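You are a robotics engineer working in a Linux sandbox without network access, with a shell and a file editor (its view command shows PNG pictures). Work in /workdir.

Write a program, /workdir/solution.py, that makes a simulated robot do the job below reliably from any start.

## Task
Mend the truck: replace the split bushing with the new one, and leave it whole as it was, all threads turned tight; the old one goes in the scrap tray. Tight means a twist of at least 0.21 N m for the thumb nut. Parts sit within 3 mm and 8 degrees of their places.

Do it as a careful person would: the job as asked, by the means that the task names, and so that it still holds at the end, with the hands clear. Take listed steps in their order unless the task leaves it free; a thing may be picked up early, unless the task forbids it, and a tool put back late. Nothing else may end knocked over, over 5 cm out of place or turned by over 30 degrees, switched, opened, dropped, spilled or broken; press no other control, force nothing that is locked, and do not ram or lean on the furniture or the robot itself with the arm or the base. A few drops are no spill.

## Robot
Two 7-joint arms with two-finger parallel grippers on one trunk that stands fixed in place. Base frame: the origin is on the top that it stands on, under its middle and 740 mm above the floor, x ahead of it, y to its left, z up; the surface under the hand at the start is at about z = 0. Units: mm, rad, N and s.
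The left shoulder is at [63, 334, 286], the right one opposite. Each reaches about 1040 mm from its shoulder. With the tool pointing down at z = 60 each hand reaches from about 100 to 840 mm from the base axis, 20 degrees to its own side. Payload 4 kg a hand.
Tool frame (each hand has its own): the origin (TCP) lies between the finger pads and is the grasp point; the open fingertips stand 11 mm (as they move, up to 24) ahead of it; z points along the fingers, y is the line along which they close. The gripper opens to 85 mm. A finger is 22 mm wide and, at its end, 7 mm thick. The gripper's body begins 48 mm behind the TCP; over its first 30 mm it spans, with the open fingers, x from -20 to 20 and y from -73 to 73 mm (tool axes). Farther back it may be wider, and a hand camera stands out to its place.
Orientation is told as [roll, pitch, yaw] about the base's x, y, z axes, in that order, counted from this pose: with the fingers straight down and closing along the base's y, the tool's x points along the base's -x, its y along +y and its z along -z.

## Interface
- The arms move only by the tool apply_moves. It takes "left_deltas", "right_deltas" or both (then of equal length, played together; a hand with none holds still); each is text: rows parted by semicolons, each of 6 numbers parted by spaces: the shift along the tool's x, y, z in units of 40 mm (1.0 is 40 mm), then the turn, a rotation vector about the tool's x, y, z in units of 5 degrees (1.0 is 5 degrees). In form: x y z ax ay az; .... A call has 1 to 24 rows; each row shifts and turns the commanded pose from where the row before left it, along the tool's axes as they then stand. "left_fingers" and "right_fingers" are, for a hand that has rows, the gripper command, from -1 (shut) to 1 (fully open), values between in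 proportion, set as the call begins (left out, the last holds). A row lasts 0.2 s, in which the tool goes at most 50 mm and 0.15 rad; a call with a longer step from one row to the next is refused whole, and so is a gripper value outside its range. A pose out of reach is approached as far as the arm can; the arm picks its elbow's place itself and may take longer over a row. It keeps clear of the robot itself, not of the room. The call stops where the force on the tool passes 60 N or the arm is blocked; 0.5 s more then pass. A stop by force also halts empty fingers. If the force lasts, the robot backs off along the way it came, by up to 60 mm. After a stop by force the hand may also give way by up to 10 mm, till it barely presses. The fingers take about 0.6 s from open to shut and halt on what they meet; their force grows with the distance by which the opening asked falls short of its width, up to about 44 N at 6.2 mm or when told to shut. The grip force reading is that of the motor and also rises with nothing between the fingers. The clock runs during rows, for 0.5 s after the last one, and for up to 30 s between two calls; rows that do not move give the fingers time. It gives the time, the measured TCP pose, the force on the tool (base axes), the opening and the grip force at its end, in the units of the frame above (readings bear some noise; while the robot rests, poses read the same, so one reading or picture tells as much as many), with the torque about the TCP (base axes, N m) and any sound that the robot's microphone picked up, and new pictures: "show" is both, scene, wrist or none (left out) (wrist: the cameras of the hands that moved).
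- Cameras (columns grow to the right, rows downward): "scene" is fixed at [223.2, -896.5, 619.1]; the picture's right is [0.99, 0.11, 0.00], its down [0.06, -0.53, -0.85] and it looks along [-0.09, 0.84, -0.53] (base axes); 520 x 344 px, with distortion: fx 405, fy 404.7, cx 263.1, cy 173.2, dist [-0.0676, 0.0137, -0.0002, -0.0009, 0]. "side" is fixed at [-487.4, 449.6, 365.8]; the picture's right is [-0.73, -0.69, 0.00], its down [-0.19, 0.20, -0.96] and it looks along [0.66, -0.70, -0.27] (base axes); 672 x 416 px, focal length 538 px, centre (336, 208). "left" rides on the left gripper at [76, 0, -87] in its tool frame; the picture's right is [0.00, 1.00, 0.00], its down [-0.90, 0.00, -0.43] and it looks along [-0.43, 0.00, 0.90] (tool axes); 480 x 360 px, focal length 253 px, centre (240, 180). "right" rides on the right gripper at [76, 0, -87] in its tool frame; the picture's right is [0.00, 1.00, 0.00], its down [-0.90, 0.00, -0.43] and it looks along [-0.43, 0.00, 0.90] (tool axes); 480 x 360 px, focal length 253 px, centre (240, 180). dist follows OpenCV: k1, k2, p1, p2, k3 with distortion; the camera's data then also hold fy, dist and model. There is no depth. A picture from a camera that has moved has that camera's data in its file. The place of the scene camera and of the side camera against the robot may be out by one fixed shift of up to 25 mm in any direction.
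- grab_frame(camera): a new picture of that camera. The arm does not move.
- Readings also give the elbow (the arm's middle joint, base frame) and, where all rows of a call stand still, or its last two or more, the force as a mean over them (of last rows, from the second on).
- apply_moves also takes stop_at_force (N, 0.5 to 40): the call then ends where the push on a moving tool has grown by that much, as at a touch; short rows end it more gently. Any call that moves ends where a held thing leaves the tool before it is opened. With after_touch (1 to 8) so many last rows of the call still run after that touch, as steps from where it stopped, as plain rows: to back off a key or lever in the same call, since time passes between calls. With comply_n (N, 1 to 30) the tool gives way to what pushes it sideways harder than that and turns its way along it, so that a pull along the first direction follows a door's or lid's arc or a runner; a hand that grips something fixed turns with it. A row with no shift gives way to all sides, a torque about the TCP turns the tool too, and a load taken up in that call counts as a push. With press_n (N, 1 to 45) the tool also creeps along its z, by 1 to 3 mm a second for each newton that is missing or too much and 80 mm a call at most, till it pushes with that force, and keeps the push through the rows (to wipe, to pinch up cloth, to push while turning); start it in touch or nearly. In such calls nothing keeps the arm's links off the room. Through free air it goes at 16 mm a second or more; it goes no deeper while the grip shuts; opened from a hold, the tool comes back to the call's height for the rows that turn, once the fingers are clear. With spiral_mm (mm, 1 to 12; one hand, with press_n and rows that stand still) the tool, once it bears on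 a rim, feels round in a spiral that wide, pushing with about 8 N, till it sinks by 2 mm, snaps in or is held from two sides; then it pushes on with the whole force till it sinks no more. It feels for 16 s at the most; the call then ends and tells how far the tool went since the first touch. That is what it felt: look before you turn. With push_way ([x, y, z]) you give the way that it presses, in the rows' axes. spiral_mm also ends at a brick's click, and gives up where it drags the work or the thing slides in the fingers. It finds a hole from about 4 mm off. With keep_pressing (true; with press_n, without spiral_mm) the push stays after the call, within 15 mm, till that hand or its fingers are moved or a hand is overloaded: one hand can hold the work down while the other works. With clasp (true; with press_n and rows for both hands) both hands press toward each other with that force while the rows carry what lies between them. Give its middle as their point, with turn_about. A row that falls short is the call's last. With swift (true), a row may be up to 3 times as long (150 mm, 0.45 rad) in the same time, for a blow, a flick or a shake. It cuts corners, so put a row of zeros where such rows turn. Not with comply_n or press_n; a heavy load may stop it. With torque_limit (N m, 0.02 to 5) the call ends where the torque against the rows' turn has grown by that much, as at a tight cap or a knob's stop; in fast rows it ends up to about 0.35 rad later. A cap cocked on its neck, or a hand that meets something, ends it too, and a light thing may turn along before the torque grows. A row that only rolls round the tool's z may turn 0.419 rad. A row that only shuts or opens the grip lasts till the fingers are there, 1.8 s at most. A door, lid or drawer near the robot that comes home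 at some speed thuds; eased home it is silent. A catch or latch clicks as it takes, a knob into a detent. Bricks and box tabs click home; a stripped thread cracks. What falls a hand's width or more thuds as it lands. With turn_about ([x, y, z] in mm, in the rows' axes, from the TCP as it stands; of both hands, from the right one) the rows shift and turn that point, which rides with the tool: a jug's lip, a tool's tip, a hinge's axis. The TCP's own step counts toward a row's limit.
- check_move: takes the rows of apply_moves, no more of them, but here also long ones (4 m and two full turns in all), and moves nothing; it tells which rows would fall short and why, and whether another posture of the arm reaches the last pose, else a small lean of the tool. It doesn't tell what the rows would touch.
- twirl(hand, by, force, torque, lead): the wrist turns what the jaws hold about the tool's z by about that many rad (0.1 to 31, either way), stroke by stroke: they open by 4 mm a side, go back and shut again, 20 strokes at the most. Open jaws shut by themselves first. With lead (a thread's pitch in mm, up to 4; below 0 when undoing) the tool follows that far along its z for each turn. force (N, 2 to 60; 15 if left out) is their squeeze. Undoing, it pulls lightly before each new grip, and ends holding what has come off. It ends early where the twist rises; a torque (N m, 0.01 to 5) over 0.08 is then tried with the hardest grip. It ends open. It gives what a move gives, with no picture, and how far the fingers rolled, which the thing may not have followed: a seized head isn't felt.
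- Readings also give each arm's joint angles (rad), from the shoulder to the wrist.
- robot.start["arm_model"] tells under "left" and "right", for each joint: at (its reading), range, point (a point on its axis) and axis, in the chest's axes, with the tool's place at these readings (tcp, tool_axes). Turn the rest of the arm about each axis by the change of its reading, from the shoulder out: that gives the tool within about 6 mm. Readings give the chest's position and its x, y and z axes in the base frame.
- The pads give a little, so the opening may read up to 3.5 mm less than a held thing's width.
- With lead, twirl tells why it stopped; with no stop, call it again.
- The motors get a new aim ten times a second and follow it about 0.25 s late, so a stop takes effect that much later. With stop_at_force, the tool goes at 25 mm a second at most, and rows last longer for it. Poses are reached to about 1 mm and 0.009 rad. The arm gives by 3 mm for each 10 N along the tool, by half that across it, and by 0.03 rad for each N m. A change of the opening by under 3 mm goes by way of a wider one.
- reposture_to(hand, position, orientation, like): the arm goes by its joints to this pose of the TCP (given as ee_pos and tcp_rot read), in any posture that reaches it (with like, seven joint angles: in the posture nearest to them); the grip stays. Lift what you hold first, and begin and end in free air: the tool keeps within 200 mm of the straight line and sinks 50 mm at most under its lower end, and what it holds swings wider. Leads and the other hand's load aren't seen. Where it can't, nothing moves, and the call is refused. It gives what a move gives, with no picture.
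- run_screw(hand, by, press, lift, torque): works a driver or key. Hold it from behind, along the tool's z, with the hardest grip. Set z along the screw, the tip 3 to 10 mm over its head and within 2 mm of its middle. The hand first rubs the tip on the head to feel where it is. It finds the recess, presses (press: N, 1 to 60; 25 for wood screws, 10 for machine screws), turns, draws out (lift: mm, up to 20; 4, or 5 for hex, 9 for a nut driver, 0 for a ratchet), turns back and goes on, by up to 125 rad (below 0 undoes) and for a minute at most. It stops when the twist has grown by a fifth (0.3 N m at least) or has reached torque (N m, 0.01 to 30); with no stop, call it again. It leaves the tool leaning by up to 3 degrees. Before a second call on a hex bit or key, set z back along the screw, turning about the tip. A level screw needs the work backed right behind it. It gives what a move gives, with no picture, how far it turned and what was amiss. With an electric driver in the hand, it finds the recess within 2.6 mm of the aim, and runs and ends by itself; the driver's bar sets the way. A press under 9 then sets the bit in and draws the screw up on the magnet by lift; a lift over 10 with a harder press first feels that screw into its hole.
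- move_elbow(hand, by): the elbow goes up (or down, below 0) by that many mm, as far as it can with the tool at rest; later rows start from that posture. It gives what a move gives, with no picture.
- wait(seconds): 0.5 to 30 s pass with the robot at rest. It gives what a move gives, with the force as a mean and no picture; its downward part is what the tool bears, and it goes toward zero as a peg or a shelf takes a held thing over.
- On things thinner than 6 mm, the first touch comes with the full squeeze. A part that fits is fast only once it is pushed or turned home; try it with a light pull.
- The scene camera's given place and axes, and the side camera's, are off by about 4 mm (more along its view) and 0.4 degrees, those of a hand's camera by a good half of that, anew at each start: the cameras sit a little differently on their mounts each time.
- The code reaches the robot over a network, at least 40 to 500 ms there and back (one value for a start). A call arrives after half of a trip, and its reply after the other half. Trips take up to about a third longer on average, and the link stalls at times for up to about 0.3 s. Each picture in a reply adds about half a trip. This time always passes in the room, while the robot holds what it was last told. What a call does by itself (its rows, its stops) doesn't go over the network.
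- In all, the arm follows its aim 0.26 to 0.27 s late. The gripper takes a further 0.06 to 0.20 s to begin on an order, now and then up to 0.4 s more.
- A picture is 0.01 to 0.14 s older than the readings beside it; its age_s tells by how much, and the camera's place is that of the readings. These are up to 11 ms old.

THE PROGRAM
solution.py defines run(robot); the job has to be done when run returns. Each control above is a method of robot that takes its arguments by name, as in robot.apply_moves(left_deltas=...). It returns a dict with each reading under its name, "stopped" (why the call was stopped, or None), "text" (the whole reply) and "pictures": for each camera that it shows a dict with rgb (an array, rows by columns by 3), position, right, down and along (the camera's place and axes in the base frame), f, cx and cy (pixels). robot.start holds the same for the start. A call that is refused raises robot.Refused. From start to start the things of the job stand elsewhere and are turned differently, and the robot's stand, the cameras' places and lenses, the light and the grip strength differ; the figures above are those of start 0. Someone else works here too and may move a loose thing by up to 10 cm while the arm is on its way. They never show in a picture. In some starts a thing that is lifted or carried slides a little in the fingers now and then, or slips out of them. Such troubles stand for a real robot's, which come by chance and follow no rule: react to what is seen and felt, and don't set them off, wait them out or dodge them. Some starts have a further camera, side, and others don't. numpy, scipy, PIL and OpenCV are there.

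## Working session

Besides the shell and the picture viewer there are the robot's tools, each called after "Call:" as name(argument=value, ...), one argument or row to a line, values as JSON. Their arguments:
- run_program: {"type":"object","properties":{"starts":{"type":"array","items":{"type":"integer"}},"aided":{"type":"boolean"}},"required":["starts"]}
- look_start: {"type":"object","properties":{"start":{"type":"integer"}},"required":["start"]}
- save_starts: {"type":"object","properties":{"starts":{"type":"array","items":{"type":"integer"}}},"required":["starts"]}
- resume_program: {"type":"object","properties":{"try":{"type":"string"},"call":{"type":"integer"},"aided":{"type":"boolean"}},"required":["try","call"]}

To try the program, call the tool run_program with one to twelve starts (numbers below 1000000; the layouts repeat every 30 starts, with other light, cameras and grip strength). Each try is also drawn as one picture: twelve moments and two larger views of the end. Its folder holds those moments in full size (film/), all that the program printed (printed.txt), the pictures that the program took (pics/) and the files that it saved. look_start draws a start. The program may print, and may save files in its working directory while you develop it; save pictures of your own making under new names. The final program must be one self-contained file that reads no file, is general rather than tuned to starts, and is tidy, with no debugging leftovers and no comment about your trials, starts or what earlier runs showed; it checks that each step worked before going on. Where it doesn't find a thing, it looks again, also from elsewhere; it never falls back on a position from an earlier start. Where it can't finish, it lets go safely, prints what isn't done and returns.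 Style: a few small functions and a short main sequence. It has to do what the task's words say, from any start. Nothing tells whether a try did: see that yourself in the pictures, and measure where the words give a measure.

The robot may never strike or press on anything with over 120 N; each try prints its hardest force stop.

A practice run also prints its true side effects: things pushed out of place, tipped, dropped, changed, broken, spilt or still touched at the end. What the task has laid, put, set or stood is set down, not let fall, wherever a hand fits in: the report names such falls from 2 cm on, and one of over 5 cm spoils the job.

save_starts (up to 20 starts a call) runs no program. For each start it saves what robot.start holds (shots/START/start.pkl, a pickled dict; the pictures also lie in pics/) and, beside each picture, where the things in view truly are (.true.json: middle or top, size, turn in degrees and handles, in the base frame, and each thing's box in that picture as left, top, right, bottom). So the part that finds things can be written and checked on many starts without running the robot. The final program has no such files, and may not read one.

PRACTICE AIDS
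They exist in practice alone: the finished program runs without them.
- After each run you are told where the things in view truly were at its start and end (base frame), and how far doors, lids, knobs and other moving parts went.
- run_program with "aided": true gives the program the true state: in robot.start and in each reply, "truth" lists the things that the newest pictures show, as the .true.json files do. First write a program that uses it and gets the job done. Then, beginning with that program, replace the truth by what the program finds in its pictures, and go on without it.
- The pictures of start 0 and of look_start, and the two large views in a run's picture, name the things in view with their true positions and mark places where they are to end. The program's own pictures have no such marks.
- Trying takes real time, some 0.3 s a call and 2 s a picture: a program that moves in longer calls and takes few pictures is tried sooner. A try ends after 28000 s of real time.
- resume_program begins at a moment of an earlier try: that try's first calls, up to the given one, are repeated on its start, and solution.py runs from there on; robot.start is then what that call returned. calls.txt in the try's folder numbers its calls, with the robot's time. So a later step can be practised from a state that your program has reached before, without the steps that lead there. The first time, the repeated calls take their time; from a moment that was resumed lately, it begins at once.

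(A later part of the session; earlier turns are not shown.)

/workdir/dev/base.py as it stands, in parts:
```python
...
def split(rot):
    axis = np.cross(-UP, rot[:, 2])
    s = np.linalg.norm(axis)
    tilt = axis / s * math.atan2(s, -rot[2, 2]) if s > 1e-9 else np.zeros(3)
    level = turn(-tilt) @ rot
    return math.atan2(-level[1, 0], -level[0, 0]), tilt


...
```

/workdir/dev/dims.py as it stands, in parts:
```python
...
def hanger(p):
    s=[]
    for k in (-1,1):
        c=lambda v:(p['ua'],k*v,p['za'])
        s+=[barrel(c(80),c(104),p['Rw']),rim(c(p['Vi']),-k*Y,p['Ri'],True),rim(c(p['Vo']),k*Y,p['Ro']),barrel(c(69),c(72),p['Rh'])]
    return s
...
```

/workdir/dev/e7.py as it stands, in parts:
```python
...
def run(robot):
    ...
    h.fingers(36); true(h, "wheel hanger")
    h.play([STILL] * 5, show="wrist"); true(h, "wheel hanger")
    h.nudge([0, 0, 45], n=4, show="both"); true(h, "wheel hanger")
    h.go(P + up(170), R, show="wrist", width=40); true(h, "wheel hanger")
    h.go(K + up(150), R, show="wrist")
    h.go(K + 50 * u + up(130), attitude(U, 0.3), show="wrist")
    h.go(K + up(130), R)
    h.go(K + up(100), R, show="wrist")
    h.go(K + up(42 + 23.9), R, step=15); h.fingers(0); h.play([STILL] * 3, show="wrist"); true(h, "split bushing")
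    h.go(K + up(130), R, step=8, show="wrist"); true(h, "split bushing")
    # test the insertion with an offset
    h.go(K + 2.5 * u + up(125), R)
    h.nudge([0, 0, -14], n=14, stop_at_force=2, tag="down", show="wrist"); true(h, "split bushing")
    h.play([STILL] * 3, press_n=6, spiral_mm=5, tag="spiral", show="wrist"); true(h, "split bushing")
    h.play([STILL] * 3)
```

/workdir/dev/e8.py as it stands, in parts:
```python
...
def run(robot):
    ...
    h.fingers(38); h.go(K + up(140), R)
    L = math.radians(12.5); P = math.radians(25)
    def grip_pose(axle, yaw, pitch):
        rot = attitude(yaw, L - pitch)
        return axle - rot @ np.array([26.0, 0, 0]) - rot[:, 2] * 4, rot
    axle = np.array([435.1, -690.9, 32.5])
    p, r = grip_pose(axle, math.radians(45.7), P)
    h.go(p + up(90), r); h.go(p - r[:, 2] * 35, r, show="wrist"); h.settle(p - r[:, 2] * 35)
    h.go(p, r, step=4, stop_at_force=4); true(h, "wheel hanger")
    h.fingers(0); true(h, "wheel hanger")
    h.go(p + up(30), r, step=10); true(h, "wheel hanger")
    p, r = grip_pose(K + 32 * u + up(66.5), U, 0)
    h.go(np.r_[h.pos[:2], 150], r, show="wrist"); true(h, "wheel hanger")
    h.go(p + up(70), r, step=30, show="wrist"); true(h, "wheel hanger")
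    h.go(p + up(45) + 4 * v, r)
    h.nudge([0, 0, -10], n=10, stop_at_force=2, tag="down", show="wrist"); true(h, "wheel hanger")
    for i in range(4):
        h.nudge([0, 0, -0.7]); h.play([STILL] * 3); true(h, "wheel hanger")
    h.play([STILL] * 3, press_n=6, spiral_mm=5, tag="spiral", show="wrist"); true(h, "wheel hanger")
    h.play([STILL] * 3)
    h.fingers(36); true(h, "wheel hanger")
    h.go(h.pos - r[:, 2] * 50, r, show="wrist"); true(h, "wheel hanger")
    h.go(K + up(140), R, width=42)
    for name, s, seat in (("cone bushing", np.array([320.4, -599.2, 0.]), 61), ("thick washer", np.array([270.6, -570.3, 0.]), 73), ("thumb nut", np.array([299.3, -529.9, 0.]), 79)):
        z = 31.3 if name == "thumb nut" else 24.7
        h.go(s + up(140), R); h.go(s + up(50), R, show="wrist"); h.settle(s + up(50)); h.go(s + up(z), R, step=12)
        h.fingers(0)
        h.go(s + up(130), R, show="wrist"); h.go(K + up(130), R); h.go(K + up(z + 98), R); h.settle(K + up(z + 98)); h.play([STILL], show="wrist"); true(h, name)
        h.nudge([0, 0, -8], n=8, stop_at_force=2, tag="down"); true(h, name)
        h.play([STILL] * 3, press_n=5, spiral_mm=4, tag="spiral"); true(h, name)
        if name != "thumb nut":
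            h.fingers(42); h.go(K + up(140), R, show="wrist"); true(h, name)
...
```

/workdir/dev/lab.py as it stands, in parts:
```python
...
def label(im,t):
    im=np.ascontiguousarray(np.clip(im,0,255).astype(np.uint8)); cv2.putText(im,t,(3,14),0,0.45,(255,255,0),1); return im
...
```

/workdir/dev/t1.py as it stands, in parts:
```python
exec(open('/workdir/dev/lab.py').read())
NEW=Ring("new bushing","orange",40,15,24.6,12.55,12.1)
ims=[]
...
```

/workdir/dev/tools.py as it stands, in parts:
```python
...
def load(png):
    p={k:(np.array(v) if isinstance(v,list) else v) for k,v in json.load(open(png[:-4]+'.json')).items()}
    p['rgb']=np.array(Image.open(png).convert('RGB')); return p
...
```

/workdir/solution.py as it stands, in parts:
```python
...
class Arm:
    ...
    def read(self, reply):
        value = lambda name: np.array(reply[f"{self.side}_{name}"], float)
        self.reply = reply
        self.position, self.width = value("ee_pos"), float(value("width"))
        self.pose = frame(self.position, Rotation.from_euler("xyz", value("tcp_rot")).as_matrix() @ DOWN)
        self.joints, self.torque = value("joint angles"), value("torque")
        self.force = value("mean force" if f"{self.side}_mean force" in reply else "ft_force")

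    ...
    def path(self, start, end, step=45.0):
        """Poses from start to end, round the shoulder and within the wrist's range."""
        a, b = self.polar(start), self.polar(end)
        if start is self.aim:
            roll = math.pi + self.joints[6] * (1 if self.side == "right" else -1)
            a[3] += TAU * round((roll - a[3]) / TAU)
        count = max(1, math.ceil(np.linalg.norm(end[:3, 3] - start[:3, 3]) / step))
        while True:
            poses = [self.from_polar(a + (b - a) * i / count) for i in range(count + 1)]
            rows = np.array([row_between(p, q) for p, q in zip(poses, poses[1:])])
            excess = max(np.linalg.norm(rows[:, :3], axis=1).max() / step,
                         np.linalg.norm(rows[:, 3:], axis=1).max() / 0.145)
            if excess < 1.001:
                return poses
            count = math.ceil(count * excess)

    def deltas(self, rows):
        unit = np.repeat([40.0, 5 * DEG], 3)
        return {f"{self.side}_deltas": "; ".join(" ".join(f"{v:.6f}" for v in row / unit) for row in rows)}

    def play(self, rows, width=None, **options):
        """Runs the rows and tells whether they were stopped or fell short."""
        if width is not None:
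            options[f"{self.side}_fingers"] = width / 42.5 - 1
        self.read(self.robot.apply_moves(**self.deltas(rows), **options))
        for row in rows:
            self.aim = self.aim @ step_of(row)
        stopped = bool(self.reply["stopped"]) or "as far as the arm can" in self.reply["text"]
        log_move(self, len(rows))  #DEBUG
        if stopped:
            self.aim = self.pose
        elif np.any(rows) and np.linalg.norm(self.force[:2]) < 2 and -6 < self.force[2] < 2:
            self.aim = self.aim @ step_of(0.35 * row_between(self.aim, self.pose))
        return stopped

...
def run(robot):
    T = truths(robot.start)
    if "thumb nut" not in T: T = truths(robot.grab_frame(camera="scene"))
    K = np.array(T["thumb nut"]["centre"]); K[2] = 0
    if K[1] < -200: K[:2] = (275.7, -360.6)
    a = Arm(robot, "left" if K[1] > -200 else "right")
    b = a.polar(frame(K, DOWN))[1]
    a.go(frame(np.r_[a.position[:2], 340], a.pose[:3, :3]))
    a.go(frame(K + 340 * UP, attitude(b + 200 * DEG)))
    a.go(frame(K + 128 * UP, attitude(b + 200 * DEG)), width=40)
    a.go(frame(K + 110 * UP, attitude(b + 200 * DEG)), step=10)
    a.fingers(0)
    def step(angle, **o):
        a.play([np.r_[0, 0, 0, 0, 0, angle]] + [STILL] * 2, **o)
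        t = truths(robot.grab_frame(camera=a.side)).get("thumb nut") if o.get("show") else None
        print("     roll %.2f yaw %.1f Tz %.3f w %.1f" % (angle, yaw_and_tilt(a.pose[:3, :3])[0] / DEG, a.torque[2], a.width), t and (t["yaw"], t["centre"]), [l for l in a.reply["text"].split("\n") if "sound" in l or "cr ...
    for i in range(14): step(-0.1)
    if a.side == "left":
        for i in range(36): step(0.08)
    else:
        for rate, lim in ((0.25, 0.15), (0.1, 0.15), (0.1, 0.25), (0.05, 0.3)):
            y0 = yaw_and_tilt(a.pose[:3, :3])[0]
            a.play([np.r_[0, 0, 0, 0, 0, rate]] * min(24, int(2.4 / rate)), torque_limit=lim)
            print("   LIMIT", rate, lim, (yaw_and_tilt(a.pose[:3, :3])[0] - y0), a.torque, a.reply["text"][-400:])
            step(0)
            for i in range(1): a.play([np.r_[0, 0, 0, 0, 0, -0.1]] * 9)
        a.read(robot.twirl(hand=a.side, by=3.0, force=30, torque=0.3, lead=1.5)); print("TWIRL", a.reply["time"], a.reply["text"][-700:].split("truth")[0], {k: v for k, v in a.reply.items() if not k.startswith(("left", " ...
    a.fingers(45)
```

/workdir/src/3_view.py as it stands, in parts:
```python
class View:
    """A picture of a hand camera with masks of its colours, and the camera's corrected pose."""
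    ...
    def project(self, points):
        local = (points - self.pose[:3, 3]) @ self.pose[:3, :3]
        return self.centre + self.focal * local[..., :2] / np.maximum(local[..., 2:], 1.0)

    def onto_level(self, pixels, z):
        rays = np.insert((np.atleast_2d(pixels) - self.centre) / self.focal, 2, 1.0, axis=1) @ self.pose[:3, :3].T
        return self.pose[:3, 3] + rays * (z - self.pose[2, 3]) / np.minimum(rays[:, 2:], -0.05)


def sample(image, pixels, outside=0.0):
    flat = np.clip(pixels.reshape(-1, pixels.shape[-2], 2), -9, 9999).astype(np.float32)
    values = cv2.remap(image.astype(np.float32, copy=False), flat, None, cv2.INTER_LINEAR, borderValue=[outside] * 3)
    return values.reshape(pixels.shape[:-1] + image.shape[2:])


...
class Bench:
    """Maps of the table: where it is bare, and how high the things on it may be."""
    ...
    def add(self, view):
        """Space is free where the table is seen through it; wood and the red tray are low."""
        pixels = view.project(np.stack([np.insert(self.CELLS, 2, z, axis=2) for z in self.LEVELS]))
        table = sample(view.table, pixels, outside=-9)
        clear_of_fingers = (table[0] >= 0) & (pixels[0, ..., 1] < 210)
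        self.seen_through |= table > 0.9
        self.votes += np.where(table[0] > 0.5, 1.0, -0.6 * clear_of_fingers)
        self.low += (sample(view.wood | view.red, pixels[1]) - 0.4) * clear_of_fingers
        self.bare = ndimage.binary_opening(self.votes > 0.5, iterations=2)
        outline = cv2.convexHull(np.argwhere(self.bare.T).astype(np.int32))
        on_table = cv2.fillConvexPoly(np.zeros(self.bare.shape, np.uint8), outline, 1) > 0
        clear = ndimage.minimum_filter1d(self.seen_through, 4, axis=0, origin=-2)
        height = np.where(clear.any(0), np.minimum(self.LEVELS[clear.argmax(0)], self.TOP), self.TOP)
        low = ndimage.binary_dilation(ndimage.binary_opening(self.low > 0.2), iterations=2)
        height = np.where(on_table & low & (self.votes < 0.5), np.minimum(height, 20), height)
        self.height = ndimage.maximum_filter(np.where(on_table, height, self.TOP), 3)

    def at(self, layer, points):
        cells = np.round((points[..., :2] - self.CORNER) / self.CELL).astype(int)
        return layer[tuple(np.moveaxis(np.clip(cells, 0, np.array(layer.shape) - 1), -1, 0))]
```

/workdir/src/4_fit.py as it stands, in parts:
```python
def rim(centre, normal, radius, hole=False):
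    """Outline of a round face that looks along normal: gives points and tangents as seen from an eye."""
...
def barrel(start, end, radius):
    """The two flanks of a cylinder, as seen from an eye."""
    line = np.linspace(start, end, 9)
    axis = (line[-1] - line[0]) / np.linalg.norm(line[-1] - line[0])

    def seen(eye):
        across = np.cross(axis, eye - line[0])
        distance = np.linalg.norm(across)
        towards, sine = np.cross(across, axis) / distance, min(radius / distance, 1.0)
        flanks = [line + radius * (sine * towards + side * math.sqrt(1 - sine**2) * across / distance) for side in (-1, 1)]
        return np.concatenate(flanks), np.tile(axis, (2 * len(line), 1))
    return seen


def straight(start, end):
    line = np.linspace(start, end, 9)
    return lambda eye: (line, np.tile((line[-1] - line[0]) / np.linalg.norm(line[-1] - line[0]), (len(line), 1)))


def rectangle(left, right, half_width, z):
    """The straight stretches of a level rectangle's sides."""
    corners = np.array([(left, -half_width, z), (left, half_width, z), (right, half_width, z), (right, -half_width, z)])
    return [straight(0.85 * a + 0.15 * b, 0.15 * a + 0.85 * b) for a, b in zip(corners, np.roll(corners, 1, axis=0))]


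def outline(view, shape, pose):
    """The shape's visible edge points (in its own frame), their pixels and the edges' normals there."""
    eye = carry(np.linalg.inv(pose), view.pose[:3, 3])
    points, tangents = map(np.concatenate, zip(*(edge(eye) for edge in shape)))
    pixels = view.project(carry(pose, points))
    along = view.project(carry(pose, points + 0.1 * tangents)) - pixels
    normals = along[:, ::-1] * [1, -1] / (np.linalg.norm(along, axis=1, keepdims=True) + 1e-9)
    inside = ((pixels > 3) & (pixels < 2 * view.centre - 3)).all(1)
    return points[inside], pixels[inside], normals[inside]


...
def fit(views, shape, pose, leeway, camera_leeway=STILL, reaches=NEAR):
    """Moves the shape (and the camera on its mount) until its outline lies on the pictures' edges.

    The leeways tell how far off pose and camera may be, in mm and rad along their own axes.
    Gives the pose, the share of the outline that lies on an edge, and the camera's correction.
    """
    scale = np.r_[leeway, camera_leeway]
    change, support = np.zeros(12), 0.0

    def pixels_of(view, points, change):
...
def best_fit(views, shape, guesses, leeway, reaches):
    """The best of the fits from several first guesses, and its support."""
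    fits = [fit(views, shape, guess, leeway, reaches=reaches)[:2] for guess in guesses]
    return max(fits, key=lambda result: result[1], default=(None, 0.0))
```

View /workdir/viz/s.png

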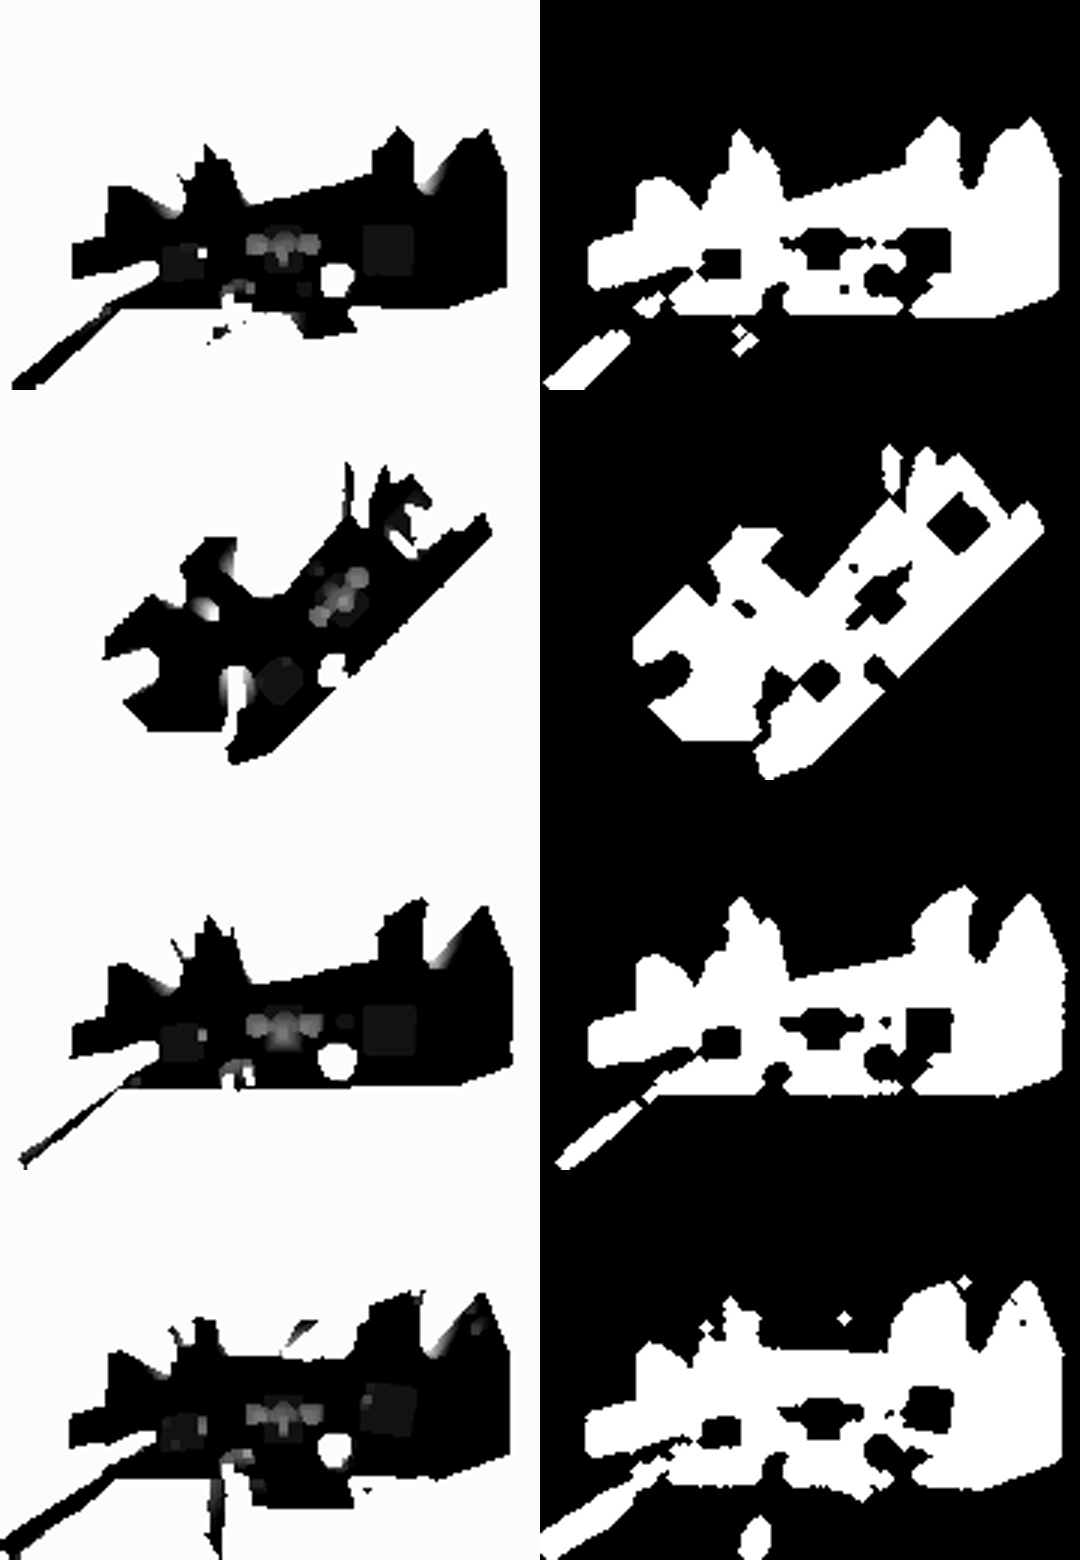

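```bash
cd /workdir && cat > src/0_debug.py <<'E'
import sys
import numpy as np
np.set_printoptions(suppress=True, precision=2, linewidth=250)
def log_move(a, n):
    r = a.reply
    extra = [l[:130] for l in r["text"].split("\n") if not l.startswith(("left_", "right_", "chest", "time", "left joints allow", "right joints allow", "truth"))]
    yaw, tilt = yaw_and_tilt(a.pose[:3, :3])
    f = sys._getframe(2); names = []
    while f and len(names) < 2 and f.f_code.co_name != "run":
        if f.f_code.co_name not in ("<genexpr>", "move", "play", "go", "<lambda>"): names.append(f.f_code.co_name)
        f = f.f_back
    print(f"{r['time']:6.1f} {'<'.join(names):20s} {a.side[0]}{n:3d} {a.position} e{(a.position - a.aim[:3, 3]).round(1)} y{yaw / DEG:.1f} t{np.linalg.norm(tilt) / DEG:.1f} F{a.force.round(1)} Tz{a.torque[2]} w{a.width} sw{a.swivel() / DEG:.0f}", extra or "")
def show(p):
    return None if p is None else f"{p[:3, 3].round(1)} {Rotation.from_matrix(p[:3, :3]).as_euler('xyz', True).round(1)}"
def log_truth(reply):
    t = [f"{t['name'].split()[-1 if 'bush' not in t['name'] else 0]}{[round(x) for x in t['centre']]}y{t['yaw']:.0f}t{t['tilt']}" for t in reply.get("truth", []) if any(k in t["name"] for k in ("bushing", "nut", "washer", "hanger"))]
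    print(f"{reply['time']:6.1f} look", " ".join(t))
E
cat > src/1_geo.py <<'E'
"""Replaces the split bushing of a skateboard truck and builds the truck up again.

Poses are 4x4 matrices in the base frame (mm, rad). Things are found in the hand cameras'
pictures, by fitting their edges.
"""
import itertools
import math

import cv2
import numpy as np
from numpy.linalg import inv, norm
from scipy import ndimage
from scipy.signal import fftconvolve
from scipy.spatial.transform import Rotation

TAU = 2 * math.pi
DEG = math.pi / 180
X, Y, UP = np.eye(3)
DOWN = np.diag([-1.0, 1.0, -1.0])
STILL = np.zeros(6)

# The robot: link lengths, the shut fingertips' lead, and points on the hand's hull (tool frame).
WRIST, UPPER_ARM, FOREARM, TIPS = 310.0, 421.0, 314.0, 23.9
HAND = np.array([(x, side * y, z) for side in (-1, 1) for xs, y, z in (
    ((-11, 11), 22, 22), ((-15, 15), 50, -12), ((-25, 0, 25), 73, -50), ((60, 100), 45, -75), ((100,), 10, -75),
    ((-40, 40), 30, -120), ((-40, 40), 30, -180), ((-40, 40), 30, -240), ((-45, 45), 35, -310)) for x in xs])

# The truck: heights on the kingpin, its thread, and the axle as seen from the hanger's ring.
PIN_TOP, THREAD_TOP, PITCH = 94.6, 88.0, 1.5
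AXLE = np.array([32.8, 0.0, 11.5])
TIGHT = 0.33

# The wrist's roll at the two ends of a stroke on the nut.
WOUND, UNWOUND = 300 * DEG, 60 * DEG

# How far from a guessed outline an edge is sought (pixels), round by round.
NEAR = (5, 4, 3, 2.5, 2, 1.5, 1.5)
FAR = (14, 14, 10, 10, 7) + NEAR


class Trouble(Exception):
    """A step did not work."""


def turn(vector):
    return Rotation.from_rotvec(np.array(vector, float)).as_matrix()


def way(angle):
    return np.array([math.cos(angle), math.sin(angle), 0.0])


def frame(position=(0, 0, 0), axes=np.eye(3)):
    pose = np.eye(4)
    pose[:3, :3], pose[:3, 3] = axes, position
    return pose


def shifted(pose, shift):
    return frame(pose[:3, 3] + shift, pose[:3, :3])


def at_height(pose, z):
    return shifted(pose, (z - pose[2, 3]) * UP)


def backed(tool, distance):
    return shifted(tool, -distance * tool[:3, 2])


def spun(pose, angle):
    return pose @ frame(axes=turn(UP * angle))


def carry(pose, points):
    return np.asarray(points, float) @ pose[:3, :3].T + pose[:3, 3]


def step_of(row):
    return frame(row[:3], turn(row[3:]))


def row_between(start, end):
    step = inv(start) @ end
    return np.r_[step[:3, 3], Rotation.from_matrix(step[:3, :3]).as_rotvec()]


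def alike(pose, other, distance, angle):
    row = row_between(pose, other)
    return norm(row[:3]) < distance and norm(row[3:]) < angle


def attitude(yaw, lean=0.0):
    """Tool axes with the fingers down, leaning about their closing line (camera side up)."""
    return turn(UP * yaw) @ turn(Y * lean) @ DOWN


def yaw_and_tilt(axes):
    hinge = np.cross(-UP, axes[:, 2])
    tilt = hinge / max(norm(hinge), 1e-9) * math.atan2(norm(hinge), -axes[2, 2])
    level = turn(-tilt) @ axes
    return math.atan2(-level[1, 0], -level[0, 0]), tilt
E
cat > src/2_arm.py <<'E'


class Arm:
    """One arm: its readings, the pose that it was last told to take, what it holds, and its moves."""

    def __init__(self, robot, side):
        self.robot, self.side = robot, side
        self.shoulder = np.array([60.0, 330.0 if side == "left" else -330.0, 286.0])
        self.camera_error = STILL
        self.load = self.held = None
        self.read(robot.start)
        self.aim = self.pose
        self.home = at_height(self.pose, max(self.position[2], 350))

    def read(self, reply):
        def value(name):
            return np.array(reply[f"{self.side}_{name}"], float)
        self.reply = reply
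        self.position, self.width, self.elbow = value("ee_pos"), float(value("width")), value("elbow")
        self.pose = frame(self.position, Rotation.from_euler("xyz", value("tcp_rot")).as_matrix() @ DOWN)
        self.joints, self.force = value("joint angles"), value("ft_force")
        self.torque = value("torque")  #DEBUG

    def look(self):
        reply = self.robot.grab_frame(camera=self.side)
        log_truth(reply)  #DEBUG
        return View(reply["pictures"][self.side], self.camera_error)

    def polar(self, pose):
        """The wrist's place about the shoulder (radius, bearing, height), the hand's roll and its tilt."""
        wrist = pose[:3, 3] - WRIST * pose[:3, 2] - self.shoulder
        bearing = math.atan2(wrist[1], wrist[0])
        yaw, tilt = yaw_and_tilt(pose[:3, :3])
        return np.r_[math.hypot(*wrist[:2]), bearing, wrist[2], (yaw - bearing) % TAU, tilt]

    def from_polar(self, p):
        axes = turn(p[4:]) @ attitude(p[1] + p[3])
        return frame(self.shoulder + p[0] * way(p[1]) + p[2] * UP + WRIST * axes[:, 2], axes)

    def upright(self, position, roll):
        """The tool's pose with the fingers straight down and the wrist rolled this far."""
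        return frame(position, attitude(self.polar(frame(position, DOWN))[1] + roll))

    def reaches(self, pose):
        radius, bearing, height, roll = self.polar(pose)[:4]
        span = math.hypot(radius, height)
        if not (252 < span < 715 and radius > 150 and 28 * DEG < roll < 332 * DEG and abs(bearing) < 2.4):
            return False
        pitch = math.atan2(height, radius) - math.acos((FOREARM**2 + span**2 - UPPER_ARM**2) / (2 * FOREARM * span))
        return (math.cos(pitch) * way(bearing) + math.sin(pitch) * UP) @ pose[:3, 2] > math.cos(1.95)

    def path(self, start, end, step=45.0):
        """Poses from start to end, round the shoulder and within the wrist's range."""
        a, b = self.polar(start), self.polar(end)
        count = max(1, math.ceil(norm(end[:3, 3] - start[:3, 3]) / step))
        while True:
            poses = [self.from_polar(a + (b - a) * i / count) for i in range(count + 1)]
            rows = np.array([row_between(p, q) for p, q in zip(poses, poses[1:])])
            excess = max(norm(rows[:, :3], axis=1).max() / step, norm(rows[:, 3:], axis=1).max() / 0.145)
            if excess < 1.001:
                return poses
            count = math.ceil(count * excess)

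    def deltas(self, rows):
        unit = np.repeat([40.0, 5 * DEG], 3)
        return {f"{self.side}_deltas": "; ".join(" ".join(f"{v:.6f}" for v in row / unit) for row in rows)}

    def can_follow(self, waypoints):
        poses = [self.aim]
        for waypoint in waypoints:
            leg = self.path(poses[-1], waypoint)[1:]
            poses += leg[::-math.ceil(len(leg) / (12 if len(leg) > 12 else 4))][::-1]
        rows = [row_between(p, q) for p, q in zip(poses, poses[1:])]
        text = self.robot.check_move(**self.deltas(rows[-24:] if len(rows) <= 24 else [row_between(self.aim, poses[-24])] + rows[-23:]))["text"]
        print("       check", show(waypoints[-1]), text.split("\n")[-1][:160])  #DEBUG
        return "fall short" not in text

    def play(self, rows, **options):
        """Runs the rows and tells whether they were stopped or fell short."""
        self.read(self.robot.apply_moves(**self.deltas(rows), **options))
        for row in rows:
            self.aim = self.aim @ step_of(row)
        stopped = bool(self.reply["stopped"]) or "as far as the arm can" in self.reply["text"]
        log_move(self, len(rows))  #DEBUG
        if stopped:
            self.aim = self.pose
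        elif np.any(rows) and norm(self.force[:2]) < 2 and -6 < self.force[2] < 2:
            self.aim = self.aim @ step_of(0.3 * row_between(self.aim, self.pose))
        if self.load and (self.width < self.load.width - 7 or "left the tool" in self.reply["text"]):
            part, self.load = self.load, None
            part.pose = self.pose @ self.held
            raise Trouble(f"the {part.name} has slipped out of the fingers")
        return stopped

    def move(self, target, step=45.0, **options):
        poses = self.path(self.aim, target, step)
        rows = [row_between(p, q) for p, q in zip(poses, poses[1:])] + [STILL]
        return any(self.play(rows[i:i + 24], **options) for i in range(0, len(rows), 24))

    def feel(self, target, force, step=4.0):
        """Moves slowly towards the target and tells whether a touch ended that."""
        return self.move(target, step, stop_at_force=force)

    def go(self, target, step=45.0, within=4.0):
        for _ in range(3):
            if alike(self.pose, target, within, within * 0.7 * DEG):
                return
            self.move(target, step)
        if not alike(self.pose, target, 4.0, 3 * DEG):
            raise Trouble(f"the {self.side} hand does not get to {target[:3, 3].round()}")

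    def roll(self, angle, **options):
        """Turns the tool about its z; a positive angle winds a nut on."""
        count = max(1, math.ceil(abs(angle) / 0.25))
        return self.play([np.r_[0, 0, 0, 0, 0, angle / count]] * count, **options)

    def fingers(self, width):
        self.play([STILL], **{f"{self.side}_fingers": width / 42.5 - 1})

    def shut_on(self, part):
        self.fingers(0)
        return abs(self.width - part.width) < 2.6

    def release(self):
        """Opens the fingers and draws them back from what they held."""
        if self.load:
            self.load.pose, self.load = self.pose @ self.held, None
        self.fingers(min(self.width + 13, 85))
        self.move(backed(self.aim, 60), 20)

    def swivel(self):
        line = self.position - WRIST * self.pose[:3, 2] - self.shoulder
        aside, elbow = np.cross(UP, line) / norm(line[:2]), self.elbow - self.shoulder
        return math.atan2(elbow @ aside, elbow @ np.cross(line / norm(line), aside))

    def raise_elbow(self):
        if abs(self.swivel()) > 45 * DEG:
            self.read(self.robot.move_elbow(hand=self.side, by=300))
            log_move(self, 0)  #DEBUG
E
python3 - <<'E'
s=open('src/4_fit.py').read()
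s=s.replace("np.linalg.norm","norm").replace("np.linalg.inv","inv")
open('src/4_fit.py','w').write(s)
s=open('src/3_view.py').read()
s=s.replace("""        table = sample(view.table, pixels, outside=-9)
""","""        table = sample(view.table, pixels, outside=-9)
        table[:, norm(self.CELLS - view.pose[:2, 3], axis=2) > 650] = -9
""")
s=s.replace("""
    def at(self, layer, points):
        cells = np.round((points[..., :2] - self.CORNER) / self.CELL).astype(int)
        return layer[tuple(np.moveaxis(np.clip(cells, 0, np.array(layer.shape) - 1), -1, 0))]
""","""
    def cells(self, points):
        cells = np.round((points[..., :2] - self.CORNER) / self.CELL).astype(int)
        return tuple(np.moveaxis(np.clip(cells, 0, np.array(self.votes.shape) - 1), -1, 0))

    def heights_of(self, points):
        heights = np.zeros(self.votes.shape)
        np.maximum.at(heights, self.cells(points), points[:, 2])
        return ndimage.maximum_filter(heights, 3)
""")
open('src/3_view.py','w').write(s)
E
cat > src/5_things.py <<'E'


def blobs(view, mask, level, least, most):
    """Outlines, on that level, of a mask's patches with an area between least and most (mm2)."""
    labels, count = ndimage.label(ndimage.binary_opening(mask, iterations=2))
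    patches = [view.onto_level(np.argwhere(labels == i + 1)[:, ::-1], level)[:, :2] for i in range(count)]
    hulls = [cv2.convexHull(patch.astype(np.float32)) for patch in patches]
    return [hull for hull in hulls if least < cv2.contourArea(hull) < most]


def wheel_pairs(view, level):
    """Frames on the table midway between two teal wheels, with y along their axle, facing either way."""
    wheels = [np.r_[cv2.minAreaRect(hull)[0], 0] for hull in blobs(view, view.teal, level, 900, 9000)]
    return [frame((a + b) / 2, turn(UP * math.atan2(a[0] - b[0], b[1] - a[1])))
            for a in wheels for b in wheels if 140 < norm(a - b) < 220]


def wheel_edges(middle):
    edges = []
    for out in (Y, -Y):
        edges += [barrel(middle + 80 * out, middle + 104 * out, 32.5), barrel(middle + 67 * out, middle + 70 * out, 10.4),
                  rim(middle + 70.7 * out, -out, 28.7, hole=True), rim(middle + 108.8 * out, out, 31.3)]
    return edges


class Thing:
    """Something to be found in pictures, from first guesses and by the fit of its edges."""

    pose, leeway, reaches = None, (10, 10, 0, 0, 0, 0.1), FAR

    def find(self, view):
        """Its pose in the view, or None, and how well that fits."""
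        pose, support = best_fit([view], self.shape, self.guesses(view), self.leeway, self.reaches)
        print(f"       find {self.name}: {support:.2f}", show(pose), getattr(self, "scores", ""))  #DEBUG
        return (pose, support) if support > 0.42 else (None, 0.0)


class Truck(Thing):
    """The whole truck: origin on the table under the kingpin, x towards the axle."""

    name, axle = "truck", AXLE + 55 * UP
    shape = (wheel_edges(axle) + rectangle(-39.8, 89.6, 49.66, 16.5)
             + [rim(92.95 * UP, UP, 14.5), rim(PIN_TOP * UP, UP, 4.27, hole=True)])

    def guesses(self, view):
        return [pair @ frame(-AXLE[0] * X) for pair in wheel_pairs(view, self.axle[2])]


class Tray(Thing):
    name, floor = "scrap tray", 4.0
    shape = rectangle(-55, 55, 45, 28)

    def guesses(self, view):
        boxes = [cv2.minAreaRect(hull) for hull in blobs(view, view.red, 28, 5000, 16000)]
        return [frame((*middle, 0), turn(UP * (angle + 90 * (size[1] > size[0])) * DEG)) for middle, size, angle in boxes]


class Hanger(Thing):
    """Origin under the middle of its ring, x towards the axle and the tail by which it is held."""

    name, seat, width, opening, room = "wheel hanger", 55.0, 23.5, 36.0, 25.0
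    leeway, grip_leeway = (8, 8, 5, 0.03, 0.12, 0.1), (2, 1, 4, 0.02, 0.07, 0.02)
    turns = pin_turns = (0.0,)
    leans, pin_lean = (12.5 * DEG,), 13 * DEG
    shape = wheel_edges(AXLE) + [rim(5.85 * UP, UP, 17.65, hole=True), rim(5.85 * UP, UP, 5.45, hole=True),
                                 straight((59.3, -9, 9.2), (59.3, 9, 9.2))]
    bulk = np.array([AXLE + (x, side * y, z) for x, z in ((-30, 10), (-15, 28), (15, 28), (30, 10), (0, -32))
                     for y in (72, 90, 108) for side in (-1, 1)]
                    + [AXLE + (0, y, 12) for y in range(-60, 61, 20)] + [(-12, 0, 6), (8, 0, 6), (55, 0, 10)])
    lying = frame(32.5 * UP, turn(Y * -24 * DEG)) @ frame(-AXLE)

    def guesses(self, view):
        return [self.pose] + [pair @ self.lying for pair in wheel_pairs(view, 32.5)]

    def grip(self, lean):
        return frame(AXLE, attitude(0, lean)) @ frame((-26, 0, -4))


class Ring(Thing):
    """A round part with a hole: origin in the middle of its underside."""

    room, lying, reaches = 40.0, np.eye(4), NEAR
    leeway, grip_leeway = (5, 5, 12, 0, 0, 0), (2, 0.5, 2, 0, 0.03, 0)
    turns = np.arange(12) * 30 * DEG

    def __init__(self, name, colour, seat, height, width, radii, bevel=0.5, lift=1.2, pin_turns=turns, pin_lean=31 * DEG):
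        self.name, self.colour, self.seat, self.height, self.width = name, colour, seat, height, width
        self.radius, self.lift, self.pin_turns, self.pin_lean = radii[0], lift, pin_turns, pin_lean
        self.opening = width + 15
        self.leans = [lean for lean in np.array([0, 5, -5, 10, -10, 20, -20, 30, -30]) * DEG
                      if lift + 11 * abs(math.sin(lean)) < height - 3]
        self.shape = [rim((height - bevel) * UP, UP, radii[0]), rim((height - 0.2) * UP, UP, 4.85, hole=True),
                      rim((bevel - 0.3) * UP, -UP, radii[1])]
        self.bulk = np.array([(x, y, z) for x in (-9, 9) for y in (-9, 9) for z in (0, height)])

    def guesses(self, view):
        """Places where the view, seen from straight above, has two concentric rims with this colour between."""
        centre = view.onto_level(view.centre, self.height)[0]
        step = 0.9 * norm(centre - view.pose[:3, 3]) / view.focal
        offsets = np.dstack([*np.mgrid[-330:331, -330:331], np.zeros((661, 661))]) * step
        pixels = view.project(centre + offsets)
        down, across = np.gradient(sample(view.tone, pixels), axis=(0, 1))
        slopes = down + 1j * across
        edges = (slopes**2).sum(2) / ((abs(slopes) ** 2).sum(2) + 0.2**2)
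        span = int(self.radius / step) + 4
        spokes = (offsets[..., 0] + 1j * offsets[..., 1])[330 - span:331 + span, 330 - span:331 + span]
        outer, inner = (np.exp(-((abs(spokes) - radius) / step) ** 2) for radius in (self.radius, 4.85))
        rims = (0.6 * outer / outer.sum() + 0.4 * inner / inner.sum()) * np.exp(-2j * np.angle(spokes))
        face = (abs(spokes) > 6) & (abs(spokes) < self.radius - 1)
        coloured = fftconvolve(sample(getattr(view, self.colour), pixels), face / face.sum(), "same")
        score = fftconvolve(edges, rims, "same").real * np.minimum(coloured / 0.7, 1)
        peaks = np.argwhere((score == ndimage.maximum_filter(score, span)) & (score > max(0.3, 0.7 * score.max())))
        self.scores = [round(float(score[tuple(p)]), 2) for p in peaks] or round(float(score.max()), 2)  #DEBUG
        return [frame(centre + offsets[tuple(peak)] - self.height * UP) for peak in peaks[:6]]

    def find(self, view):
        pose, support = super().find(view)
        if pose is not None and pose[2, 3] < 5:
            pose = fit([view], self.shape, frame(view.onto_level(view.project(pose[:3, 3] + self.height * UP), self.height)[0]
                                                 - self.height * UP), (3, 3, 0, 0, 0, 0))[0]
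        return pose, support

    def grip(self, lean):
        """The tool's pose with the fingertips just above the part's underside."""
        return backed(frame((self.lift + 11 * abs(math.sin(lean))) * UP, attitude(0, lean)), TIPS)
E
cat > src/6_job.py <<'E'


class Workshop:
    """The two arms, what they have seen, and the ways of moving among the things."""

    def __init__(self, robot):
        self.robot, self.bench = robot, Bench()
        self.arms = [Arm(robot, "left"), Arm(robot, "right")]
        self.arm, self.helper = self.arms
        self.truck, self.tray, self.hanger = Truck(), Tray(), Hanger()
        along_axle = dict(pin_turns=(0, math.pi), pin_lean=11 * DEG)
        self.nut = Ring("thumb nut", "black", 79, 16, 29.4, (14.1, 12.9), bevel=1.1, lift=7, pin_lean=0)
        self.washer = Ring("thick washer", "steel", 73, 6, 26.7, (13.4, 12.0), lift=0.5, **along_axle)
        self.cone = Ring("cone bushing", "red", 61, 12, 24.3, (10.55, 12.2), bevel=0.3, **along_axle)
        self.old = Ring("split bushing", "brown", 40, 15, 24.6, (12.55, 12.1))
        self.new = Ring("new bushing", "orange", 40, 15, 24.6, (12.55, 12.1))
        self.parts = [self.nut, self.washer, self.cone, self.hanger, self.old, self.new]
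        self.reserved, self.tried = np.zeros((0, 3)), []

    def seat(self, part):
        return self.truck.pose @ frame(part.seat * UP)

    def on_pin(self, part):
        return norm((part.pose - self.truck.pose)[:2, 3]) < 6 and part.pose[2, 3] > part.seat - 6

    def others(self, part):
        """Points on the other parts."""
        return np.concatenate([np.zeros((0, 3))] + [carry(other.pose, other.bulk) for other in self.parts
                                                    if other is not part and other.pose is not None])

    def clash(self, arm, margin, part=None):
        """A measure of how deep the hand and its load reach into things at a pose."""
        heights = np.maximum(self.bench.height, self.bench.heights_of(self.others(part or arm.load)))
        hull = np.r_[HAND, carry(arm.held, arm.load.bulk)] if arm.load else HAND

        def depth(pose):
            points = carry(pose, hull)
            return np.clip(heights[self.bench.cells(points)] + margin - points[:, 2], 0, 40).sum()
        return depth

    def route(self, arm, target):
        """Waypoints to the target: up as far as needed, across, and down."""
        if alike(arm.aim, target, 25, 10 * DEG):
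            return [target]
        depth = self.clash(arm, 25)
        lowest = max(arm.aim[2, 3], target[2, 3])
        for z in np.arange(lowest, max(lowest, 320) + 30, 30):
            ends = [next((at_height(end, h) for h in np.arange(z, end[2, 3], -15) if arm.reaches(at_height(end, h))), end)
                    for end in (arm.aim, target)]
            if not any(depth(pose) for pose in arm.path(*ends, 30)):
                break
        return ends + [target]

    def travel(self, arm, target):
        for waypoint in self.route(arm, target):
            arm.go(waypoint, within=4 if waypoint is target else 8)
            arm.raise_elbow()

    def choose(self, arm, options, part=None):
        """Of the (cost, hover pose, final pose) options, the best whose way the arm can follow, or None."""
        depth = self.clash(arm, 0, part)
        reachable = (option for option in options if arm.reaches(option[1]) and arm.reaches(option[2]))
        rated = [(cost + depth(hover) + 0.5 * depth(final) + 4 * abs(arm.polar(hover)[3] - arm.polar(arm.aim)[3])
                  + 300 * sum(alike(final, tried, 30, 40 * DEG) for tried in self.tried), hover, final)
                 for cost, hover, final in itertools.islice(reachable, 250)]
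        for cost, hover, final in sorted(rated, key=lambda option: option[0])[:40]:
            if arm.can_follow(self.route(arm, hover) + [final]):
                print(f"       chosen of {len(rated)}, cost {cost:.0f}")  #DEBUG
                return hover, final
        return None

    def approach(self, arm, options, part=None):
        """Takes the hand to the best option's hover pose, and gives its final pose."""
        choice = self.choose(arm, options, part)
        if choice is None:
            raise Trouble(f"the {arm.side} hand finds no way to its aim")
        self.travel(arm, choice[0])
        return choice[1]

    def make_way_for(self, arm):
        other = self.arms[arm is self.arms[0]]
        if not alike(other.pose, other.home, 20, 10 * DEG):
            self.travel(other, other.home)

    def orbit(self, arm, place, z, rolls=(45, 135, 225, 315)):
        """Views from above a place, to all sides."""
        polar = arm.polar(frame((*place[:2], z), DOWN))
        polar[0] = np.clip(polar[0], 200, 600)
        if abs(arm.polar(arm.aim)[3] - rolls[0] * DEG) > math.pi * 0.75:
            rolls = rolls[::-1]
        for roll in rolls:
            pose = arm.from_polar(np.r_[polar[:3], roll * DEG, 0, 0])
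            if (z > 300 or not self.clash(arm, 10)(pose)) and arm.can_follow(self.route(arm, pose)):
                self.travel(arm, pose)
                yield arm.look()

    def sight(self, thing, views):
        """Notes where the thing is, if one of the views shows it."""
        pose = max((thing.find(view) for view in views), key=lambda result: result[1], default=(None,))[0]
        if pose is not None:
            thing.pose = pose
        return pose is not None

    def search(self, thing):
        known = [thing.pose[:3, 3] for thing in (thing, self.truck) if thing.pose is not None]
        for arm in (self.arm, self.helper):
            self.make_way_for(arm)
            places = known + [arm.shoulder + 380 * way(bearing) for bearing in (0, -0.8, 0.8)]
            for place, z in [(places[0], 200)] + [(place, 330) for place in places]:
                if any(self.sight(thing, [view]) for view in self.orbit(arm, place, z)):
                    return
        raise Trouble(f"the {thing.name} is nowhere to be seen")

    def survey(self):
        """Looks over the table, picks the arm that works, and measures the truck and that arm's camera."""
        views = [View(self.robot.start["pictures"][arm.side], STILL) for arm in self.arms]
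        for arm, wrist, yaw in zip(self.arms, ((380, 20, 650), (420, -440, 650)), (0.0, 0.35)):
            arm.go(arm.home)
            arm.go(frame(wrist, attitude(yaw, 28 * DEG)) @ frame(WRIST * UP), within=8)
            views.append(arm.look())
        for view in views:
            self.bench.add(view)
        if not self.sight(self.truck, views[2:]):
            self.search(self.truck)
        pin = self.truck.pose[:3, 3]
        self.arm, self.helper = sorted(self.arms, key=lambda arm: abs(norm((pin - arm.shoulder)[:2]) - 440)
                                       + 1000 * (not arm.reaches(arm.upright(pin + 115 * UP, math.pi))))
        self.make_way_for(self.arm)
        close = [*self.orbit(self.arm, pin, 240), *self.orbit(self.arm, pin, 155)]
        self.measure_truck(close)
        for view in close:
            self.bench.add(view)
        for thing in (self.new, self.tray):
            if not self.sight(thing, views[2:] + close):
                self.search(thing)
        self.reserved = carry(self.free_spot(self.arm, self.hanger, inv(self.hanger.grip(self.hanger.leans[0])))[1]
                              @ inv(self.hanger.grip(self.hanger.leans[0])), self.hanger.bulk)
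        cv2.imwrite("bench.png", cv2.resize(np.c_[self.bench.height * 0.9, self.bench.bare * 255.0][::-1, ::-1], None, fx=3, fy=3, interpolation=0))  #DEBUG

    def measure_truck(self, views):
        truck, axle = self.truck, frame(AXLE[0] * X)
        guesses = [truck.pose, spun(truck.pose @ axle, math.pi) @ inv(axle)]
        pose = best_fit(views, truck.shape, guesses, truck.leeway, FAR)[0]
        truck.pose, support, error = fit(views, truck.shape, pose, truck.leeway, (2, 2, 3.5, 0.004, 0.004, 0.004), (6, 6) + NEAR)
        print("       truck", show(truck.pose), support, error[:3], error[3:] / DEG)  #DEBUG
        if support < 0.45 or len(views) < 4:
            raise Trouble("the truck does not look as it should")
        self.arm.camera_error = self.arm.camera_error + error
        for view in views:
            view.pose = view.pose @ step_of(error)
        for part in self.parts[:-1]:
            part.pose = self.seat(part)
        self.nut.pin_turns = [yaw_and_tilt(inv(truck.pose[:3, :3]) @ self.arm.upright(truck.pose[:3, 3], WOUND)[:3, :3])[0]]

    def free_spot(self, arm, part, held):
        """Hover and final pose for setting the part down on bare table near the truck."""
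        taken = np.r_[self.others(part), self.reserved[:0 if part is self.hanger else None]]
        free = self.bench.bare & (self.bench.heights_of(taken) == 0)
        room = ndimage.distance_transform_edt(free) * Bench.CELL
        places = np.insert(Bench.CELLS[::2, ::2][room[::2, ::2] > part.room], 2, 0, axis=1)
        if part is not self.hanger:
            places = np.array([place for place in places if self.arm.reaches(self.arm.upright(place + 25 * UP, math.pi))]).reshape(-1, 3)
        options = []
        for yaw in Ring.turns:
            pose = spun(np.eye(4), yaw) @ part.lying
            least = room[self.bench.cells(places[:, None] + carry(pose, part.bulk))].min(1)
            costs = 0.2 * norm(places - self.truck.pose[:3, 3], axis=1) + np.maximum(part.room + 30 - least, 0)
            options += [(cost, place, pose) for cost, place in zip(costs[least > part.room], places[least > part.room])]
        finals = ((cost, shifted(pose, place) @ inv(held)) for cost, place, pose in sorted(options, key=lambda option: option[0]))
        choice = self.choose(arm, ((cost, shifted(final, 35 * UP), final) for cost, final in finals), part)
        if choice is None:
            raise Trouble(f"there is no room for the {part.name}")
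        return choice


class Mechanic(Workshop):
    """The steps of the job."""

    def grips(self, part, for_pin):
        """Options for gripping the part where it is; for_pin keeps those in which it can go on the kingpin."""
        turns = part.pin_turns if self.on_pin(part) else part.turns
        depth = self.clash(self.arm, 0, part)
        for lean in part.leans:
            at_pin = [spun(self.seat(part), angle) @ part.grip(lean) for angle in part.pin_turns]
            at_pin = [0.5 * depth(pose) for pose in at_pin if abs(lean) <= part.pin_lean and self.arm.reaches(pose)]
            if at_pin or not for_pin:
                for angle in turns:
                    final = spun(part.pose, angle) @ part.grip(lean)
                    yield 2 * abs(lean) / DEG + 5 * (lean < 0) + (min(at_pin) if for_pin else 0), backed(final, 60), final

    def hover_over(self, arm, part, for_pin):
        """Brings the open hand over the part, as it lies now, and gives the pose for gripping it, or None."""
        for _ in range(5):
            choice = self.choose(arm, self.grips(part, for_pin), part)
            if choice is None:
                return None
            self.travel(arm, choice[0])
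            arm.fingers(part.opening)
            if self.on_pin(part) and part is not self.hanger:
                return choice[1]
            before = part.pose
            if not self.sight(part, [arm.look()]):
                self.search(part)
                self.make_way_for(arm)
            elif alike(before, part.pose, 15, 12 * DEG):
                return part.pose @ inv(before) @ choice[1]
        raise Trouble(f"the {part.name} does not stay where it was seen")

    def pick(self, arm, part, for_pin):
        """Grips the part and lifts it clear; False if this hand has no way to it."""
        self.make_way_for(arm)
        grip = self.hover_over(arm, part, for_pin)
        if grip is None:
            return False
        self.tried.append(grip)
        arm.go(backed(grip, 34), 15, within=1.2)
        arm.feel(grip, 5)
        blocked = not alike(arm.pose, grip, 11.5 if part.height > 14 else 3, 5 * DEG)
        if blocked or not arm.shut_on(part):
            arm.fingers(part.opening)
            arm.go(backed(grip, 60), 15)
            if not blocked and part is not self.hanger:
                part.pose = frame(part.pose[:3, 3] * (1, 1, 0))
            raise Trouble(f"the fingers have missed the {part.name}")
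        self.hold(arm, part, grip)
        arm.go(shifted(arm.aim, (PIN_TOP + 12 - part.seat if self.on_pin(part) else 25) * UP), 6)
        return True

    def hold(self, arm, part, grip):
        """Notes how the part lies in the hand: squared and centred by the fingers."""
        lean = part.leans[0] if part is self.hanger else math.asin(grip[2, 0])
        arm.load, arm.held = part, inv(part.grip(lean))
        arm.held[[0, 2], 3] += row_between(arm.pose, grip)[[0, 2]]

    def take(self, part):
        """Gets the part into the working hand; one that lies out of its way is first put within reach."""
        if part is self.nut and self.on_pin(part):
            return self.unscrew()
        for _ in range(2):
            if self.pick(self.arm, part, for_pin=True):
                return
            arm = next((arm for arm in (self.arm, self.helper) if self.pick(arm, part, for_pin=False)), None)
            if arm:
                self.park(part, arm)
        raise Trouble(f"no hand gets at the {part.name}")

    def transfer(self, part, put):
        self.tried = []
        for _ in range(6):
            try:
                if self.helper.load:
                    self.park(part, self.helper)
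                if not self.arm.load:
                    self.take(part)
                return put(part)
            except Trouble as trouble:
                print(trouble)
        raise Trouble(f"the {part.name} could not be put in its place")

    def check_grip(self, arm):
        """Sees how the part lies in the fingers now; it may have slid."""
        view, part = arm.look(), arm.load
        pose, support, _ = fit([view], part.shape, arm.pose @ arm.held, part.grip_leeway)
        slides = [arm.pose @ step_of(np.r_[x, 0, z, 0, tip, 0]) @ arm.held
                  for x in (-5, 0, 5) for z in (0, 5) for tip in (-0.15, 0, 0.15)]
        slid, slid_support = best_fit([view], part.shape, slides, part.grip_leeway, NEAR)
        print(f"       grip {part.name} {support:.2f} {row_between(arm.pose @ arm.held, pose)} slid {slid_support:.2f} {row_between(arm.pose @ arm.held, slid)}")  #DEBUG
        if slid_support > support + 0.12:
            pose, support = slid, slid_support
        if support > 0.4:
            arm.held = inv(arm.pose) @ pose

    def set_down(self, arm, final, floor):
        """Lowers the load till it bears on the floor under the final pose, and lets go of it."""
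        self.tried.append(final)
        self.check_grip(arm)
        final = shifted(final, (floor - carry(final @ arm.held, arm.load.bulk)[:, 2].min()) * UP)
        if not arm.feel(shifted(final, -8 * UP), 3) or arm.position[2] > final[2, 3] + 8:
            arm.go(shifted(final, 35 * UP), 15)
            raise Trouble(f"the {arm.load.name} does not come to rest where it should")
        arm.release()

    def park(self, part, arm=None):
        arm = arm or self.arm
        hover, final = self.free_spot(arm, part, arm.held)
        self.travel(arm, hover)
        self.set_down(arm, final, 0.0)
        if not self.sight(part, [arm.look()]):
            self.search(part)

    def scrap(self, part):
        arm = self.arm
        for _ in range(3):
            middle = self.tray.pose
            finals = [(abs(lean) + 5 * (lean < 0), frame(middle[:3, 3] + 14 * UP, attitude(yaw, lean * DEG)) @ frame(-carry(arm.held, part.height / 2 * UP)))
                      for lean in range(-30, 31, 10) for yaw in np.arange(18) * 20 * DEG]
            final = self.approach(arm, [(cost, shifted(final, 70 * UP), final) for cost, final in finals])
            if not self.sight(self.tray, [arm.look()]) or norm((self.tray.pose - middle)[:2, 3]) < 15:
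                break
        arm.go(shifted(final, 35 * UP), 15)
        self.set_down(arm, final, self.tray.floor)
        self.sight(part, [arm.look()])
        if not (abs(carry(inv(self.tray.pose), part.pose[:3, 3])) < (48, 38, 15)).all():
            raise Trouble(f"the {part.name} is not in the tray")

    def thread(self, part, depth):
        """Feels the part onto the kingpin and down to that height."""
        arm = self.arm
        finals = [at_height(spun(self.seat(part), angle), depth) @ inv(arm.held) for angle in part.pin_turns]
        seat = self.approach(arm, [(0, shifted(final, (PIN_TOP + 14 - depth) * UP), final) for final in finals]) @ arm.held
        self.check_grip(arm)
        for peck in [0 * X] + [radius * way(TAU * i / count) for radius, count in ((1.4, 5), (2.8, 9)) for i in range(count)]:
            above = at_height(shifted(seat, peck), PIN_TOP + 3) @ inv(arm.held)
            arm.go(above, 4, within=0.7)
            arm.feel(shifted(arm.aim, -8 * UP), 4, step=1.2)
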